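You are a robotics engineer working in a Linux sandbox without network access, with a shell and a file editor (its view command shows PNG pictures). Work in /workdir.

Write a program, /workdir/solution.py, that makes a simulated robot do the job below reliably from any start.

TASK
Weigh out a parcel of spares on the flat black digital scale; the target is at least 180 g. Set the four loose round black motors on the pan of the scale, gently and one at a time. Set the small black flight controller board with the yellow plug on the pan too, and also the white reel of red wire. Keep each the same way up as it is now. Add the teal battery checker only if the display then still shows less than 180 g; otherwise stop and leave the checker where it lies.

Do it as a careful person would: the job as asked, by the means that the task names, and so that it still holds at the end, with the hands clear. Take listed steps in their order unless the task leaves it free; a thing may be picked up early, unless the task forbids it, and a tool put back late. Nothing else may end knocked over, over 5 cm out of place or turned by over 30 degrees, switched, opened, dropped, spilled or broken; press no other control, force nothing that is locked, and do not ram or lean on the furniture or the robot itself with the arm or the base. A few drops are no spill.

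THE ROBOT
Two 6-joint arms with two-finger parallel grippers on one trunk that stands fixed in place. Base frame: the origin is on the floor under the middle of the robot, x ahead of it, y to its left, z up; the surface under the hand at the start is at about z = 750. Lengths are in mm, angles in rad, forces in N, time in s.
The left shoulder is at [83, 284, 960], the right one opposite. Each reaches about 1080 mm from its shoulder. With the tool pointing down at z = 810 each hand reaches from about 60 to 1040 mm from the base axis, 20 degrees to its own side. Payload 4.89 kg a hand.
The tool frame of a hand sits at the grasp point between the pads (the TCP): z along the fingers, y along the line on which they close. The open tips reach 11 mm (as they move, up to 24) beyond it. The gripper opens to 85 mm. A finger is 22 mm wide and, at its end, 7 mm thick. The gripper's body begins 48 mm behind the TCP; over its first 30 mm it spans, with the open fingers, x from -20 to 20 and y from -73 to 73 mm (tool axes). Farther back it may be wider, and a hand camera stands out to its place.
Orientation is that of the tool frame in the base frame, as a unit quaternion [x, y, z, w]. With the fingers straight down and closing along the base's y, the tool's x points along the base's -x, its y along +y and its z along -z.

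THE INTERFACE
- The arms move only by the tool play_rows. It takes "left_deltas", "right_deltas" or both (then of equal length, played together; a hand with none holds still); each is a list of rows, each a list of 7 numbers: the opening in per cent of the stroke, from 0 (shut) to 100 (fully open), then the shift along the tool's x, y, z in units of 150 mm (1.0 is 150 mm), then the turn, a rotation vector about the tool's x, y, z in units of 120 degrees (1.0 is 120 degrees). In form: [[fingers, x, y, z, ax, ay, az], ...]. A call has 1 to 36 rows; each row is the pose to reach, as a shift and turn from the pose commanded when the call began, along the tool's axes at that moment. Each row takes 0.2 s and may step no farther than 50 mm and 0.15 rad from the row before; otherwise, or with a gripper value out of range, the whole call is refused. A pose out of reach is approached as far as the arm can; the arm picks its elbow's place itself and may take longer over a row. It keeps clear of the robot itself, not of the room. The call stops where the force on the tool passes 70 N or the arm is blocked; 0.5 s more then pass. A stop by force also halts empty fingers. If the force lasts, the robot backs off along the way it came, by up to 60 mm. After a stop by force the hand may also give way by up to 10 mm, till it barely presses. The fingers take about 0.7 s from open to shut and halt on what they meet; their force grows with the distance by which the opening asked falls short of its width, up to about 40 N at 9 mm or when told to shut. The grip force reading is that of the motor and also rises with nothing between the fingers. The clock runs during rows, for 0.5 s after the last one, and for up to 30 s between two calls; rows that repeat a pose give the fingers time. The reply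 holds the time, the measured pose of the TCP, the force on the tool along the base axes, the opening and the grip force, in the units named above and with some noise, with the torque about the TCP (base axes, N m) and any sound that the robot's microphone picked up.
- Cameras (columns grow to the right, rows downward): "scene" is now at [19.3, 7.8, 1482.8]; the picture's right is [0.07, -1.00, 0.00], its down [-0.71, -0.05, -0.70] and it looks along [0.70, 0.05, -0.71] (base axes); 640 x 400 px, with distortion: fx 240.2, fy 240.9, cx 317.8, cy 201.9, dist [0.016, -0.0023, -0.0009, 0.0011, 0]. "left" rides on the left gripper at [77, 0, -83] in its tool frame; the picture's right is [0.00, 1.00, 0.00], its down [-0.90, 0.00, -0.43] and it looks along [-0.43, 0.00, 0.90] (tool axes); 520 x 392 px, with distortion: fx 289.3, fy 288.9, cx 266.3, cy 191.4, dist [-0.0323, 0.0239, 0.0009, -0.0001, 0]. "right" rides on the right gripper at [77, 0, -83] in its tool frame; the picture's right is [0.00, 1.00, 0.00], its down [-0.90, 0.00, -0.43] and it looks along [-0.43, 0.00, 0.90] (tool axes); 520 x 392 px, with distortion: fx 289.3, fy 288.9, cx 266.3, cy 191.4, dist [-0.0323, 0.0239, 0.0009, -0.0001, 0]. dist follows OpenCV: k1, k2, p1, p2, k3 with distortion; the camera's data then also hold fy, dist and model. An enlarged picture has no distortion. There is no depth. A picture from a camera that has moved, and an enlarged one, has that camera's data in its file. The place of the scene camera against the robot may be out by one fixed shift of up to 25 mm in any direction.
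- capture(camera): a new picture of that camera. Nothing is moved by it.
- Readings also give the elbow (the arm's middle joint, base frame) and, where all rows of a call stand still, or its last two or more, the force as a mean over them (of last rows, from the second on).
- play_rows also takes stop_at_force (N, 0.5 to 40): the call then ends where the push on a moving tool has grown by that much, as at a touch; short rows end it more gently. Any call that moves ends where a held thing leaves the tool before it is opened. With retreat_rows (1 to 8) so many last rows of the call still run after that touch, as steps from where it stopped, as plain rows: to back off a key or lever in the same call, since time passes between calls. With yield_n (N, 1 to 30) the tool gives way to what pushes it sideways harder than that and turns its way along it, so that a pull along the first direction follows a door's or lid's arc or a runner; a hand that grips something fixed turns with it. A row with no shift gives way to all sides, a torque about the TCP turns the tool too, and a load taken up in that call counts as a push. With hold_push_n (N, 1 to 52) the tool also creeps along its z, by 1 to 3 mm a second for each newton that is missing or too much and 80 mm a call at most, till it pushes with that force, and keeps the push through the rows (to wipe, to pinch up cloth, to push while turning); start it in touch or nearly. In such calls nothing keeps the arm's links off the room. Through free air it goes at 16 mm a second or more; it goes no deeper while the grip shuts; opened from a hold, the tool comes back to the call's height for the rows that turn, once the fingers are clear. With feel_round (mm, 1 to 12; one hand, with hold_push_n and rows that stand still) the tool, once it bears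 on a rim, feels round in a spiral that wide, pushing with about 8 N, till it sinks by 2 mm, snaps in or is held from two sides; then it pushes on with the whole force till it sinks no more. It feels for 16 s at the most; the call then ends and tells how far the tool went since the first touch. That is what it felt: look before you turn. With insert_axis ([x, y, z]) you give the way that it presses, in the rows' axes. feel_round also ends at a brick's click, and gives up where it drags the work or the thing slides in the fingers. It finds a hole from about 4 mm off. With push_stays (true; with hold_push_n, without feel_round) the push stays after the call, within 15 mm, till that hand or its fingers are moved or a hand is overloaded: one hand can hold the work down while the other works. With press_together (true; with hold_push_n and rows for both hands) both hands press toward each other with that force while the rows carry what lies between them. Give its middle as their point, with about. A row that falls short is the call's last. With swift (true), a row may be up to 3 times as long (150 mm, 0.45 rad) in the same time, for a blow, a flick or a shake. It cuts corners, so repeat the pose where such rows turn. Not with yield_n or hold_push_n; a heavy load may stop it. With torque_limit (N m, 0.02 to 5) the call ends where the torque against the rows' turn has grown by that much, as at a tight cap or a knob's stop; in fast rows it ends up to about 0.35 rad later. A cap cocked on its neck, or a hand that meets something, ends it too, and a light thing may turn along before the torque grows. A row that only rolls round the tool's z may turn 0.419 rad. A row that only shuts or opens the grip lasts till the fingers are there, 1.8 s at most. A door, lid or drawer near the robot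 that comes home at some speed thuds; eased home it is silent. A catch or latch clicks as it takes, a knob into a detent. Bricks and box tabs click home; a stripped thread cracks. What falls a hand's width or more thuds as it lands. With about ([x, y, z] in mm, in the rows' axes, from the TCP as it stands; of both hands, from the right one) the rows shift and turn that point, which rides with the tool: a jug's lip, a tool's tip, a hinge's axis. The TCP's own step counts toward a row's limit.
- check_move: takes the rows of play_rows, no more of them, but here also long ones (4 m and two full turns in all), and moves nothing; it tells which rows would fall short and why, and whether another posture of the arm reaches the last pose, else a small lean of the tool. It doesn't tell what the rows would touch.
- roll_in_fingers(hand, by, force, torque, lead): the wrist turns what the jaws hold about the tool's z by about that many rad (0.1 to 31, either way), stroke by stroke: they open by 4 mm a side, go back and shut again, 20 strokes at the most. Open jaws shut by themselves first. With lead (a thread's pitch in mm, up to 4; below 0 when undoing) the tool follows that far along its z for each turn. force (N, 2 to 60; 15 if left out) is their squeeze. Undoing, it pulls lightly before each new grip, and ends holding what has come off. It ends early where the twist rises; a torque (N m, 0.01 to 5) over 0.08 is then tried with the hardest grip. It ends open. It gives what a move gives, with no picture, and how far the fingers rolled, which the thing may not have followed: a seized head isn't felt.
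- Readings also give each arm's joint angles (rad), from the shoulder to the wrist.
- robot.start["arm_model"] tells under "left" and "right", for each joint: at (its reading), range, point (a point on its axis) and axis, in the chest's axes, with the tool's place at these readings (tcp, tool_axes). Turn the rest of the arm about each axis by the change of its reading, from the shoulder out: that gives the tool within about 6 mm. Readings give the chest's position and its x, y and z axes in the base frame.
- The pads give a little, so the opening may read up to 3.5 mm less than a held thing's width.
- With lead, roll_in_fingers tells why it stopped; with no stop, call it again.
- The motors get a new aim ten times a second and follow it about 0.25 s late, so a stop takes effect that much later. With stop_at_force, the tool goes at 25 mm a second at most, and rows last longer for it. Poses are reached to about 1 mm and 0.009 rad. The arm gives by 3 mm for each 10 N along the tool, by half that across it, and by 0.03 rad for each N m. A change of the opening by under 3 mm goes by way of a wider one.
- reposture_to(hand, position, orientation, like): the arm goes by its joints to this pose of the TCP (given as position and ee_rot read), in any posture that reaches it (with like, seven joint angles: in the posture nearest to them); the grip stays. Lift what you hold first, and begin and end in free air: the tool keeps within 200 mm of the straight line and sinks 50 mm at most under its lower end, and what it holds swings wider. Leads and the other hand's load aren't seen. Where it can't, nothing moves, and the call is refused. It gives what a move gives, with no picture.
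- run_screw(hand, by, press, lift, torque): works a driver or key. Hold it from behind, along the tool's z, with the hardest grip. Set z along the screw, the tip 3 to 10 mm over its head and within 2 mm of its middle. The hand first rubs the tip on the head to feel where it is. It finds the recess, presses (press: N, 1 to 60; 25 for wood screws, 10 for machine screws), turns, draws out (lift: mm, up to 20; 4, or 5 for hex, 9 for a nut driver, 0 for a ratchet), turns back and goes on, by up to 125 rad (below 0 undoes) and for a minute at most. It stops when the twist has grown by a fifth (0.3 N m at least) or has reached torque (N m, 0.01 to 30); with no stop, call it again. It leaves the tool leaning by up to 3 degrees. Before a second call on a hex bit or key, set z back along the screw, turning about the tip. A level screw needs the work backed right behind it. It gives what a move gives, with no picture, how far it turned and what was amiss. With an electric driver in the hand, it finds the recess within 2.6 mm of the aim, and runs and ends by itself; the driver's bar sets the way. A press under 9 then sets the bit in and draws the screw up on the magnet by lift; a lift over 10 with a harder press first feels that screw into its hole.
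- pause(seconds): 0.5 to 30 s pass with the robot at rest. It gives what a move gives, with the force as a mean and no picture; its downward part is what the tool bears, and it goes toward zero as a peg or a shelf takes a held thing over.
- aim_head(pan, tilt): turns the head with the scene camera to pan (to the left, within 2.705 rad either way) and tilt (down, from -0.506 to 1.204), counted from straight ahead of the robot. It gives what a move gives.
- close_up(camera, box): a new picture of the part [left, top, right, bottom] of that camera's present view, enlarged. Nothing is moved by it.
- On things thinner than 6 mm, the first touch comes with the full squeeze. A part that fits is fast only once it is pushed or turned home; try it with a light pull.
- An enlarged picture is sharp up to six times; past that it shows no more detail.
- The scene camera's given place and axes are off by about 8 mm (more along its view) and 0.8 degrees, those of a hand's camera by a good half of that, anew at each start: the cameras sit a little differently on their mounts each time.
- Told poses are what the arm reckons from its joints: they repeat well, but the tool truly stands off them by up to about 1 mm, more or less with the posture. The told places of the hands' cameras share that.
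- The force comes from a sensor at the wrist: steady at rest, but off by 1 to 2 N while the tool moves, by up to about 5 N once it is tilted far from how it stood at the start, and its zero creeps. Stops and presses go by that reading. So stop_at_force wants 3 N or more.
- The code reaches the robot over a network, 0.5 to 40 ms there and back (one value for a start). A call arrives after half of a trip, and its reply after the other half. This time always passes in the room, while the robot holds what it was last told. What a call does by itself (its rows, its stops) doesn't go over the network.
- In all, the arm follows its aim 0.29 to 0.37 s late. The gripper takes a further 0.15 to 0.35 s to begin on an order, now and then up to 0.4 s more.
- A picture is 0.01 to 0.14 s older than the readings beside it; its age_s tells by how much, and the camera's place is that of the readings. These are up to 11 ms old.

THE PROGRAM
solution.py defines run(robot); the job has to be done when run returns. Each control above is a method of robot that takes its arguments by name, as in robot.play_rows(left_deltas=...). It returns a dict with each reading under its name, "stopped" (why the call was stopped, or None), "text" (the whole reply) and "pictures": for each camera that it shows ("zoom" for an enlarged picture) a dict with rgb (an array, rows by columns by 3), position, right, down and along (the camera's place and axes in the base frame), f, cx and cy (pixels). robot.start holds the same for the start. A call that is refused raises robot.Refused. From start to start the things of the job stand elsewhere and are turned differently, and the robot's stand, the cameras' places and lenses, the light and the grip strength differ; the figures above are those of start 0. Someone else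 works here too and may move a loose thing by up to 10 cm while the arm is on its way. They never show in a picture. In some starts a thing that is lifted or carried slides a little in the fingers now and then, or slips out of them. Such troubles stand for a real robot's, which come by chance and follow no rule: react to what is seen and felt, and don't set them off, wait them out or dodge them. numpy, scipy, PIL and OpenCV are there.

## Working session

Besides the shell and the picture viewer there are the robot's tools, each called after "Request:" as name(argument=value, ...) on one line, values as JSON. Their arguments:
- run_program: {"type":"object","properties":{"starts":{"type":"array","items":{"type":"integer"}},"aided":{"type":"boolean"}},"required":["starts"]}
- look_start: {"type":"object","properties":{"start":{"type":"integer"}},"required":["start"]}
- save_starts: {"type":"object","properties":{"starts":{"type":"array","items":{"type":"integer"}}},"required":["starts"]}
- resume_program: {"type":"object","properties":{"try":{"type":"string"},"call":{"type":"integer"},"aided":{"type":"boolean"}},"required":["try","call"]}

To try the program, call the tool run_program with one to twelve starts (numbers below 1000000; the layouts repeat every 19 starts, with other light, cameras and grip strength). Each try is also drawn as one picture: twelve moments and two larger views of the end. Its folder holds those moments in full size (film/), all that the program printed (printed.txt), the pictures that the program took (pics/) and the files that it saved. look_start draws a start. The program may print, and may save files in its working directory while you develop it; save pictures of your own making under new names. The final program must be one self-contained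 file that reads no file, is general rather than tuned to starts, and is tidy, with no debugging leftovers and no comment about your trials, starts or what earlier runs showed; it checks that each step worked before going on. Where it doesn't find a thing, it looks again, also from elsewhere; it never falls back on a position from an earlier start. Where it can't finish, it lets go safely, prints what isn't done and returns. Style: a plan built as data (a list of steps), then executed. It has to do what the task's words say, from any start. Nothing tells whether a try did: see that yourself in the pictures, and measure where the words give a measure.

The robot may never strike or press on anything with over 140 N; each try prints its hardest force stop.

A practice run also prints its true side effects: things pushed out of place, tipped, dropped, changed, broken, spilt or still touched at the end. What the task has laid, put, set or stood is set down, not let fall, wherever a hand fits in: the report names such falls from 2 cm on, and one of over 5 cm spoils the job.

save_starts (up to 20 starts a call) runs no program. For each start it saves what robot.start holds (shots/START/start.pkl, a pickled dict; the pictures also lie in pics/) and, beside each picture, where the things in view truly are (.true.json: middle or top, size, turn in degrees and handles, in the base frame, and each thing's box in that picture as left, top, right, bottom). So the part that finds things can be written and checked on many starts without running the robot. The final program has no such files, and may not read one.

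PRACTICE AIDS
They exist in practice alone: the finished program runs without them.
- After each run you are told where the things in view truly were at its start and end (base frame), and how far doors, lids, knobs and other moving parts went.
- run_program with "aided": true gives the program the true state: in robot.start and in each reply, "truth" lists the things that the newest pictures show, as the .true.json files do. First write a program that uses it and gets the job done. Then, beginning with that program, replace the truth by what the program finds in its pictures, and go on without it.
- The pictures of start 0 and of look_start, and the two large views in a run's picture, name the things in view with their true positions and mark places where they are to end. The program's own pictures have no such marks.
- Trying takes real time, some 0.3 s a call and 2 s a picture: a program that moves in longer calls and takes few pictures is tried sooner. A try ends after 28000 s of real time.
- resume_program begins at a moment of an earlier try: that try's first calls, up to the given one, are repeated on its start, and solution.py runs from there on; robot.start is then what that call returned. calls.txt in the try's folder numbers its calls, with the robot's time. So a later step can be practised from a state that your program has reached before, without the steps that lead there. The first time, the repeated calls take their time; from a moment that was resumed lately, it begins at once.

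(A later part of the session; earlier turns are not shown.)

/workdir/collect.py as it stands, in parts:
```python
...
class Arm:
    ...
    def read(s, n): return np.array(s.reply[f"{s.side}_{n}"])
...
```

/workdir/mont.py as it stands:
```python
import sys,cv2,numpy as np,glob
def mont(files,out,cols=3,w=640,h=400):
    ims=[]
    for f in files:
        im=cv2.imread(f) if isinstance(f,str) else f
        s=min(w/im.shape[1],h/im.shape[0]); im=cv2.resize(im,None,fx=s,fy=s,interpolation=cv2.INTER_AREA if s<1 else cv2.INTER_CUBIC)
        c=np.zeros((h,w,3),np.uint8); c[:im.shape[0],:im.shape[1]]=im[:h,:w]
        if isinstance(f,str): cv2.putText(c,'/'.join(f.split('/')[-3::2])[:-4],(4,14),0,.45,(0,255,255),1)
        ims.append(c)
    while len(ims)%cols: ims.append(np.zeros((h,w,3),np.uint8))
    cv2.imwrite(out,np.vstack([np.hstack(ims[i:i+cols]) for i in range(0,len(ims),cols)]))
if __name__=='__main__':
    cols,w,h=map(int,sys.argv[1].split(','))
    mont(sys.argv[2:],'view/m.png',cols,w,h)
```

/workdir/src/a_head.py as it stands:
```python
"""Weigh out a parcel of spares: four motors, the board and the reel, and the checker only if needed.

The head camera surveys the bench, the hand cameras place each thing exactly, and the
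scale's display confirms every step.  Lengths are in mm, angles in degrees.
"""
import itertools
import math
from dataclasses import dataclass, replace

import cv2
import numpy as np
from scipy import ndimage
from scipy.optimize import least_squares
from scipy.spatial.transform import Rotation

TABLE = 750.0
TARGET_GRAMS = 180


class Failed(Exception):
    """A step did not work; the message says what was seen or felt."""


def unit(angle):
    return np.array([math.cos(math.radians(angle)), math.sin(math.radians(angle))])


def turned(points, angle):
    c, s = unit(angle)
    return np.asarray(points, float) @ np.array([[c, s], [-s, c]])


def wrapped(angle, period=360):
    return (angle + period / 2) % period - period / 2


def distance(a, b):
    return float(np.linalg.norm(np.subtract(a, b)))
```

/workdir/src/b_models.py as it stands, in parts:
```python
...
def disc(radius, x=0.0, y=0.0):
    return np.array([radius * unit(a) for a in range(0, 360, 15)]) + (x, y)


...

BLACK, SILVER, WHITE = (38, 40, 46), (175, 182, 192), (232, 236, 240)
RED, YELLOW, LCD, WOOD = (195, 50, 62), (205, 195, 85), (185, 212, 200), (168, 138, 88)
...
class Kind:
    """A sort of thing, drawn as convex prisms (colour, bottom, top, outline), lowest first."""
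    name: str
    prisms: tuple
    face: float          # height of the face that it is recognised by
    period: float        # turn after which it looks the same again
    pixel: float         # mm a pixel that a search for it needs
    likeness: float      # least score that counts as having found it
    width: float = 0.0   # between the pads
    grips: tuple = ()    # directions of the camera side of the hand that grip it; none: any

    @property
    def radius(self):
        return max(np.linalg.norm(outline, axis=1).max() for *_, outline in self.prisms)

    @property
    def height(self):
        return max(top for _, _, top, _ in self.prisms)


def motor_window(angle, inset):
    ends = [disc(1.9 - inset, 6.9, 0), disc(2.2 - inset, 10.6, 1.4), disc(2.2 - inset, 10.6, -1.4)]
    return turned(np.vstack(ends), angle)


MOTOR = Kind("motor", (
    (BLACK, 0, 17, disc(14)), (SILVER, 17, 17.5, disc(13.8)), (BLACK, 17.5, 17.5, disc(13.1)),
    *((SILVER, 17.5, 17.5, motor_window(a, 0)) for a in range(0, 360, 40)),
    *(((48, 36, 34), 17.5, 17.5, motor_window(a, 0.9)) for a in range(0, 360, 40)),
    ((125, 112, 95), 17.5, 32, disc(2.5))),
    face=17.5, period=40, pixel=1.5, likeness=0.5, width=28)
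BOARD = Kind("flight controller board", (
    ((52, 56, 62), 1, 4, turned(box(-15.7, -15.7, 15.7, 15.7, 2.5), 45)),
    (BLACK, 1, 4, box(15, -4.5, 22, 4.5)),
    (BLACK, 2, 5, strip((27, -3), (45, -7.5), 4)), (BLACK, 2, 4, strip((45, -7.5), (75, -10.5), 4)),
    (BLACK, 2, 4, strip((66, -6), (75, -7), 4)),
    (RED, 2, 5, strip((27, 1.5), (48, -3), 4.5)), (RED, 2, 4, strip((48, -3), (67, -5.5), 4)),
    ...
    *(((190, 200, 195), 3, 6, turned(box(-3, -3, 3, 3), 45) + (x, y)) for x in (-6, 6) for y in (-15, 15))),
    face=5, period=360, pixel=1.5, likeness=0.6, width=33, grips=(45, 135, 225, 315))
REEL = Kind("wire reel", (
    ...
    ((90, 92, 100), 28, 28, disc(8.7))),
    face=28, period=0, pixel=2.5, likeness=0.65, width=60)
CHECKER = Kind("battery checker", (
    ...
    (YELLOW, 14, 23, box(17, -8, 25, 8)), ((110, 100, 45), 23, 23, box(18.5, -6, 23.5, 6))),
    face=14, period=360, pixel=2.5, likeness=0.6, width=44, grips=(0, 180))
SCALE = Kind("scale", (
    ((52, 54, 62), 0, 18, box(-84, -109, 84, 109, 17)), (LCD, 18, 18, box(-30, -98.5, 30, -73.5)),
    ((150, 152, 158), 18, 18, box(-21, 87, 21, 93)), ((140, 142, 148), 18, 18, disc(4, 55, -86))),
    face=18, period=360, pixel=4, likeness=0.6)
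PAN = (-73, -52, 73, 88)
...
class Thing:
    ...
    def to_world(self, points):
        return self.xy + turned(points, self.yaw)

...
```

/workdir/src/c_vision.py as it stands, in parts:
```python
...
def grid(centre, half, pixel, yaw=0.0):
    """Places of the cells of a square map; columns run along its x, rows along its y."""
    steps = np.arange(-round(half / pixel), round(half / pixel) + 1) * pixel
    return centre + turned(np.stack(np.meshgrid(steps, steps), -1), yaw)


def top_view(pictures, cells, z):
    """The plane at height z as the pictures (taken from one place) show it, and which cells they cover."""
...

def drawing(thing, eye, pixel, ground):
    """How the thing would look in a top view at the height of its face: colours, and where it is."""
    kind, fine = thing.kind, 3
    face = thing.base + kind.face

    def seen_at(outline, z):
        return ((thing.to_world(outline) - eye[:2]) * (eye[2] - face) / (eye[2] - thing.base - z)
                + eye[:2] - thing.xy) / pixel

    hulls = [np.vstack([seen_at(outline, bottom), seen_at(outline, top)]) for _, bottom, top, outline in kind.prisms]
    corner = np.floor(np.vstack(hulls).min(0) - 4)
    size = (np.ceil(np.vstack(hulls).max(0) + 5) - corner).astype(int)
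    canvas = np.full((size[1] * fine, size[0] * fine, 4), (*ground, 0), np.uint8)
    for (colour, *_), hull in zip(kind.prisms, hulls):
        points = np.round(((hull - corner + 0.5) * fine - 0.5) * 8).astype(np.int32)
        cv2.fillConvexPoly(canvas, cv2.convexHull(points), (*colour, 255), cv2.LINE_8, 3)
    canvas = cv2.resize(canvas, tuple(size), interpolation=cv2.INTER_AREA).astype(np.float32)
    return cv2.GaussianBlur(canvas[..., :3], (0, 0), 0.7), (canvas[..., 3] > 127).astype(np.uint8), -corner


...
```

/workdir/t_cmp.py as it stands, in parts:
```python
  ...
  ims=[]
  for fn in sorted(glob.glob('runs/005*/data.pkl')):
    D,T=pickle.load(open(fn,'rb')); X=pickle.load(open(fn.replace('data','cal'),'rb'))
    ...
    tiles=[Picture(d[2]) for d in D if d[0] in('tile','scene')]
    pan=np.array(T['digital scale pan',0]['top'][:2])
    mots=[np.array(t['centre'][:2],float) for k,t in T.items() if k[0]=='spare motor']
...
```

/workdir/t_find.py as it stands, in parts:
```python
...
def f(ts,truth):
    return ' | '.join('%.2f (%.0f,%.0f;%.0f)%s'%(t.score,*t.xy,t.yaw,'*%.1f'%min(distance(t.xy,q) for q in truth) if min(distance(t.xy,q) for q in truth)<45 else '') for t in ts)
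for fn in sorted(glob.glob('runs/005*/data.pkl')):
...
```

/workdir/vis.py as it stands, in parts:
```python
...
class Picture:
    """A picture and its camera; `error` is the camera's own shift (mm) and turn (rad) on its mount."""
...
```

View /workdir/view/m.png

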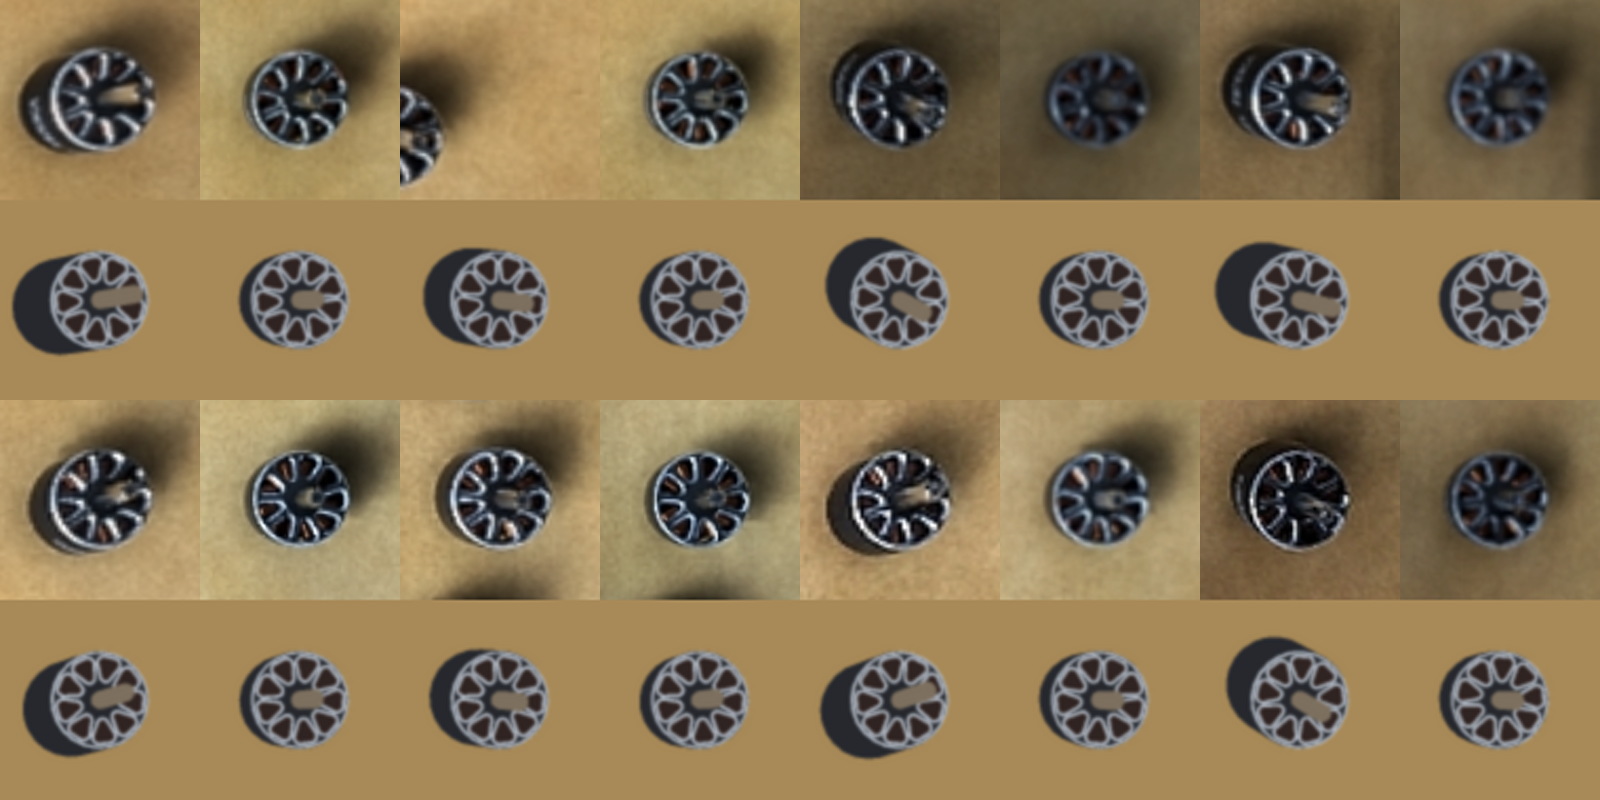

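```bash
cd /workdir; python3 - <<'EOF'
s=open('src/b_models.py').read()
a=s.index('def motor_window'); b=s.index('BOARD = Kind')
s=s[:a]+'''def motor_window(angle, inset):
    ends = [disc(1.7 - inset, 6.9, 0), disc(1.9 - inset, 10.4, 1.1), disc(1.9 - inset, 10.4, -1.1)]
    return turned(np.vstack(ends), angle)


MOTOR = Kind("motor", (
    (BLACK, 0, 4, disc(12)), (BLACK, 4, 17, disc(13.9)),
    (SILVER, 17, 17, disc(13.6)), (BLACK, 17.5, 17.5, disc(13)),
    *((SILVER, 17.5, 17.5, motor_window(a, 0)) for a in range(0, 360, 40)),
    *(((42, 32, 30), 17.5, 17.5, motor_window(a, 0.7)) for a in range(0, 360, 40)),
    ((95, 88, 80), 17.5, 32, disc(2.3))),
    face=17.5, period=40, pixel=1.1, detail=2.5, likeness=0.5, width=28)
'''+s[b:]
s=s.replace('    likeness: float ','    detail: float        # size of the marks on it\n    likeness: float ')
s=s.replace('pixel=1.5, likeness=0.6, width=33','pixel=2.5, detail=6, likeness=0.6, width=33').replace('pixel=2.5, likeness=0.65','pixel=3, detail=20, likeness=0.65').replace('pixel=2.5, likeness=0.6,','pixel=3, detail=15, likeness=0.6,').replace('pixel=4, likeness','pixel=5, detail=30, likeness')
s=s.replace('(38, 40, 46), (175, 182, 192)','(30, 32, 38), (160, 170, 182)')
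open('src/b_models.py','w').write(s)
s=open('src/c_vision.py').read()
s=s[:s.index('def drawing')]+'''def features(colours, detail):
    """Local contrast and two tints for each cell: what is left of a view under any light and shade."""
    red, green, blue = np.moveaxis(colours.astype(np.float32), -1, 0)
    total = red + green + blue + 60
    light = np.log(total)
    return np.dstack([light - cv2.GaussianBlur(light, (0, 0), detail),
                      2.5 * (red - blue) / total, 3 * (red + blue - 2 * green) / total])


def drawing(thing, eye, pixel, ground):
    """The thing as a top view at the height of its face would show it: colours, mask, cell of its origin."""
    kind, fine = thing.kind, math.ceil(pixel / thing.kind.detail * 16)
    face = thing.base + kind.face

    def seen_at(outline, z):
        return ((thing.to_world(outline) - eye[:2]) * (eye[2] - face) / (eye[2] - thing.base - z)
                + eye[:2] - thing.xy) / pixel

    hulls = [np.vstack([seen_at(outline, bottom), seen_at(outline, top)]) for _, bottom, top, outline in kind.prisms]
    corner = np.floor(np.vstack(hulls).min(0) - 5).astype(int)
    size = np.ceil(np.vstack(hulls).max(0) + 6).astype(int) - corner
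    canvas = np.full((size[1] * fine, size[0] * fine, 4), (*ground, 0), np.uint8)
    for (colour, *_), hull in zip(kind.prisms, hulls):
        points = np.round(((hull - corner + 0.5) * fine - 0.5) * 8).astype(np.int32)
        cv2.fillConvexPoly(canvas, cv2.convexHull(points), (*colour, 255), cv2.LINE_8, 3)
    canvas = cv2.resize(canvas, tuple(size), interpolation=cv2.INTER_AREA).astype(np.float32)
    return cv2.GaussianBlur(canvas[..., :3], (0, 0), 0.7), (canvas[..., 3] > 127).astype(np.uint8), -corner


def grown(mask, cells):
    return cv2.dilate(mask, cv2.getStructuringElement(cv2.MORPH_ELLIPSE, (2 * cells + 1,) * 2))


def correlation(view, template, mask):
    scores = cv2.matchTemplate(view, template, cv2.TM_CCOEFF_NORMED, mask=mask)
    return np.where((scores > 0) & (scores <= 1), scores, 0)


def refine(pictures, guess):
    """The best fit near a guess, scored both by its outline against the ground and by its own marks."""
    kind, eye = guess.kind, pictures[0].position
    pixel, slack = kind.pixel / 3, 9
    step = math.degrees(1.5 * pixel / kind.radius)
    cells = grid(guess.xy, 1.15 * kind.radius + 1.3 * kind.height + (slack + 8) * pixel, pixel)
    colours, seen = top_view(pictures, cells, guess.base + kind.face)
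    view = features(colours, kind.detail / pixel)

    def fit(yaw):
        trial = replace(guess, yaw=yaw, score=0.0)
        _, mask, origin = drawing(trial, eye, pixel, WOOD)
        (left, top), (rows, columns) = len(cells) // 2 - origin, mask.shape
        if min(left, top) < slack or max(left + columns, top + rows) + slack > len(cells):
            return trial
        under = np.s_[top:top + rows, left:left + columns]
        if seen[under][mask > 0].mean() < 0.9:
            return trial
        ground = np.median(colours[under][grown(mask, 5) > grown(mask, 3)], axis=0)
        template = features(drawing(trial, eye, pixel, ground)[0], kind.detail / pixel)
        window = view[top - slack:top + rows + slack, left - slack:left + columns + slack]
        scores = correlation(window, template, grown(mask, 5)) * correlation(window, template, 1 - grown(1 - mask, 2))
        _, score, _, at = cv2.minMaxLoc(scores)
        return replace(trial, xy=guess.xy + (np.array(at) - slack) * pixel, score=math.sqrt(score))

    best = fit(guess.yaw)
    for turn in (4 * step, 4 * step, 2 * step, step) if kind.period else ():
        best = max(best, fit(best.yaw - turn), fit(best.yaw + turn), key=lambda thing: thing.score)
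    return best


def search(pictures, kind, centre, half, base=TABLE, tries=4):
    """Fits of a kind that stand on the level `base` within a square, best first."""
    cells = grid(centre, half + 1.2 * kind.radius, kind.pixel)
    colours, seen = top_view(pictures, cells, base + kind.face)
    view = features(colours, kind.detail / kind.pixel)
    ground = WOOD if base < TABLE + 5 else SCALE.prisms[0][0]
    yaws = np.arange(0, kind.period or 1, min(10.0, math.degrees(5 * kind.pixel / kind.radius)))
    fits = []
    for yaw in yaws:
        colours, mask, (x, y) = drawing(Thing(kind, np.array(centre), yaw, base), pictures[0].position, kind.pixel, ground)
        padded = cv2.copyMakeBorder(view, y, len(mask) - 1 - y, x, len(mask[0]) - 1 - x, cv2.BORDER_REPLICATE)
        fits.append(correlation(padded, features(colours, kind.detail / kind.pixel), grown(mask, 2)))
    scores, best_yaw = np.max(fits, axis=0), yaws[np.argmax(fits, axis=0)]
    scores[~seen | (np.abs(cells - centre).max(-1) > half)] = 0
    found = []
    for _ in range(tries):
        at = np.unravel_index(scores.argmax(), scores.shape)
        if scores[at] < 0.25:
            break
        found.append(refine(pictures, Thing(kind, cells[at], best_yaw[at], base)))
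        COARSE[id(found[-1])]=scores[at]
        scores[np.linalg.norm(cells - cells[at], axis=-1) < 20] = 0
    return sorted(found, key=lambda thing: -thing.score)
COARSE={}

'''
open('src/c_vision.py','w').write(s)
s=open('t_find.py').read()
s=s.replace("'%.2f (%.0f,%.0f;%.0f)%s'%(t.score,*t.xy,t.yaw,","'%.2f/%.2f %s'%(t.score,COARSE[id(t)],").replace("<45 else ''","<45 else '(%.0f,%.0f)'%tuple(t.xy)")
s=s.replace("    tiles=","    truth[BOARD].append(truth[BOARD][0]+[50,10])\n    tiles=")
open('t_find.py','w').write(s)
EOF
cat src/a_head.py src/b_models.py src/c_vision.py > vis.py; python3 t_find.py
```

```text
runs/005_start1/data.pkl
  scale 2.6s 0.70/0.54 *35.1 | 0.69/0.70 *35.1
  motor 9.9s 0.39/0.42 *21.4 | 0.39/0.39 *14.3 | 0.39/0.48 *23.2 | 0.25/0.32 (500,-197) | 0.20/0.32 (979,122) | 0.17/0.31 (729,-26)
  fligh 6.7s 0.61/0.61 *11.2 | 0.59/0.58 (870,381)
  wire  0.3s 0.82/0.71 *25.6 | 0.49/0.35 (1023,-569)
  batte 3.0s 0.81/0.73 *18.0 | 0.38/0.43 (601,-345)
    motor 0.51/0.56 *0.9 || 0.49/0.54 *0.5 || 0.53/0.59 *0.7 || 0.49/0.59 *0.3
    motor low 0.53/0.59 *0.9 || 0.55/0.60 *0.8 || 0.58/0.61 *0.4 || 0.55/0.61 *0.7
    board 0.81/0.81 *1.6
    board low 0.51/0.48 *1.2
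    reel 0.89/0.82 *1.4
    reel low 0.83/0.86 *2.2
    checker 0.78/0.76 *1.1
    pan 0.68/0.75 *1.4 || 0.65/0.73 *1.3 || 0.58/0.66 *1.6 || 0.44/0.50 *2.5
runs/005_start13/data.pkl
  scale 2.5s 0.79/0.80 *13.8 | 0.76/0.48 *11.3
  motor 10.1s 0.47/0.41 *10.8 | 0.47/0.43 *9.3 | 0.45/0.41 *9.6 | 0.43/0.37 *8.2 | 0.15/0.31 (578,366) | 0.14/0.32 (919,223)
  fligh 7.1s 0.69/0.69 *17.0 | 0.55/0.57 (612,-298)
  wire  0.4s 0.83/0.42 *15.2 | 0.53/0.41 (980,-536)
  batte 3.1s 0.85/0.77 *13.0 | 0.41/0.41 (351,-151)
    motor 0.48/0.63 *1.1 || 0.48/0.67 *1.1 || 0.49/0.67 *1.0 || 0.45/0.63 *1.1
    motor low 0.54/0.67 *0.9 || 0.53/0.69 *1.0 || 0.54/0.66 *0.9 || 0.49/0.59 *1.3
    board 0.79/0.78 *0.8
    board low 0.53/0.52 *0.2
    reel 0.87/0.81 *2.0
    reel low 0.82/0.83 *2.5
    checker 0.84/0.83 *2.1
    pan 0.73/0.77 *1.5 || 0.71/0.76 *1.4 || 0.61/0.68 *0.9 || 0.60/0.69 *0.8
runs/005_start15/data.pkl
  scale 2.6s 0.74/0.78 *25.9 | 0.72/0.49 *23.0
  motor 10.4s 0.46/0.35 *14.0 | 0.44/0.35 *14.3 | 0.39/0.37 *17.2 | 0.15/0.36 *20.5 | 0.14/0.32 (893,146) | 0.13/0.31 (443,-67)
  fligh 6.6s 0.74/0.70 *17.2 | 0.57/0.58 (805,332)
  wire  0.3s 0.88/0.47 *20.2 | 0.45/0.40 (741,-62)
  batte 3.0s 0.84/0.74 *16.0 | 0.40/0.42 (309,-239)
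    motor 0.51/0.53 *1.4 || 0.56/0.56 *1.3 || 0.55/0.51 *1.2 || 0.55/0.57 *1.1
    motor low 0.55/0.61 *2.0 || 0.58/0.63 *1.4 || 0.56/0.58 *1.2 || 0.44/0.55 *0.9
    board 0.78/0.76 *1.4
    board low 0.75/0.76 *1.4
    reel 0.89/0.87 *0.5
    reel low 0.84/0.87 *1.5
    checker 0.84/0.81 *0.9
    pan 0.68/0.80 *1.0 || 0.66/0.77 *0.2 || 0.56/0.67 *0.5 || 0.59/0.66 *0.5
runs/005_start3/data.pkl
  scale 2.5s 0.77/0.81 *2.1 | 0.75/0.51 *5.2
  motor 10.4s 0.49/0.46 *4.5 | 0.47/0.39 *7.2 | 0.44/0.36 *8.3 | 0.43/0.40 *6.7 | 0.15/0.31 (951,179) | 0.14/0.29 (639,-34)
  fligh 6.8s 0.66/0.69 *1.4 | 0.56/0.57 (873,362)
  wire  0.3s 0.85/0.51 *11.2 | 0.53/0.43 (1021,-561)
  batte 3.1s 0.84/0.79 *8.5 | 0.40/0.43 *38.5
    motor 0.50/0.53 *0.4 || 0.54/0.64 *0.3 || 0.52/0.63 *0.6 || 0.50/0.63 *0.2
    motor low 0.54/0.61 *0.8 || 0.48/0.60 *1.1 || 0.47/0.54 *1.3 || 0.55/0.65 *0.8
    board 0.52/0.46 (792,27)
    board low 0.54/0.52 *1.4
    reel 
    reel low 
    checker 
    pan 0.76/0.82 *1.3 || 0.72/0.79 *1.6 || 0.25/0.31 (886,122)
```

```bash
cd /workdir; cat > t_disp.py <<'EOF'
from vis import *
import pickle,glob
from mont import mont
ims=[];ws=[]
def bare(rgb):
    red,green,blue=np.moveaxis(cv2.GaussianBlur(rgb,(0,0),1.0).astype(np.float32),-1,0)
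    total=red+green+blue+20
    warm,green_=(red-blue)/total,(2*green-red-blue)/total
    likely=(warm>.05)&(warm<.3)&(green_>-.03)&(green_<.13)
    a,b=np.median(warm[likely]),np.median(green_[likely])
    print('%.3f %.3f'%(a,b),end=' | ')
    return (warm>.55*a)&(warm<a+.09)&(abs(green_-b)<.055)
for fn in sorted(glob.glob('runs/005*/data.pkl')):
    D,T=pickle.load(open(fn,'rb')); X=pickle.load(open(fn.replace('data','cal'),'rb'))
    for k in X: X[k]=X[k]/[1,1,1,500,500,500]
    pan=np.array(T['digital scale pan',0]['top'][:2])
    for d in D:
        if d[0]=='display':
            v,_=top_view([Picture(d[2],X[d[1]])],grid(pan+[0,-104],36,.2),768); ims.append(v[::-1][100:260,:,::-1].astype(np.uint8))
    for d in ([d for d in D if d[0]=='calib'][i] for i in (1,4)):
        m=bare(d[2]['rgb']); im=d[2]['rgb'][:,:,::-1].copy(); im[m]=im[m]//3+np.array([0,120,0],np.uint8); ws.append(im)
    for d in [d for d in D if d[0]=='motor'][:1]+[d for d in D if d[0]=='scene']:
        m=bare(d[2]['rgb']); im=d[2]['rgb'][:,:,::-1].copy(); im[m]=im[m]//3+np.array([0,120,0],np.uint8); ws.append(im)
mont(ims[:8],'view/a.png',8,200,90); mont(ws,'view/b.png',4,400,280)
cv2.imwrite('view/m.png',np.vstack([cv2.imread('view/a.png'),cv2.imread('view/b.png')]))
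EOF
python3 t_disp.py
```

```text
0.177 0.050 | 0.169 0.064 | 0.167 0.064 | 0.182 0.034 | 0.169 0.036 | 0.141 0.047 | 0.142 0.045 | 0.164 0.038 | 0.174 0.036 | 0.133 0.056 | 0.130 0.058 | 0.166 0.038 | 0.169 0.036 | 0.139 0.050 | 0.138 0.050 | 0.165 0.030 | 
```

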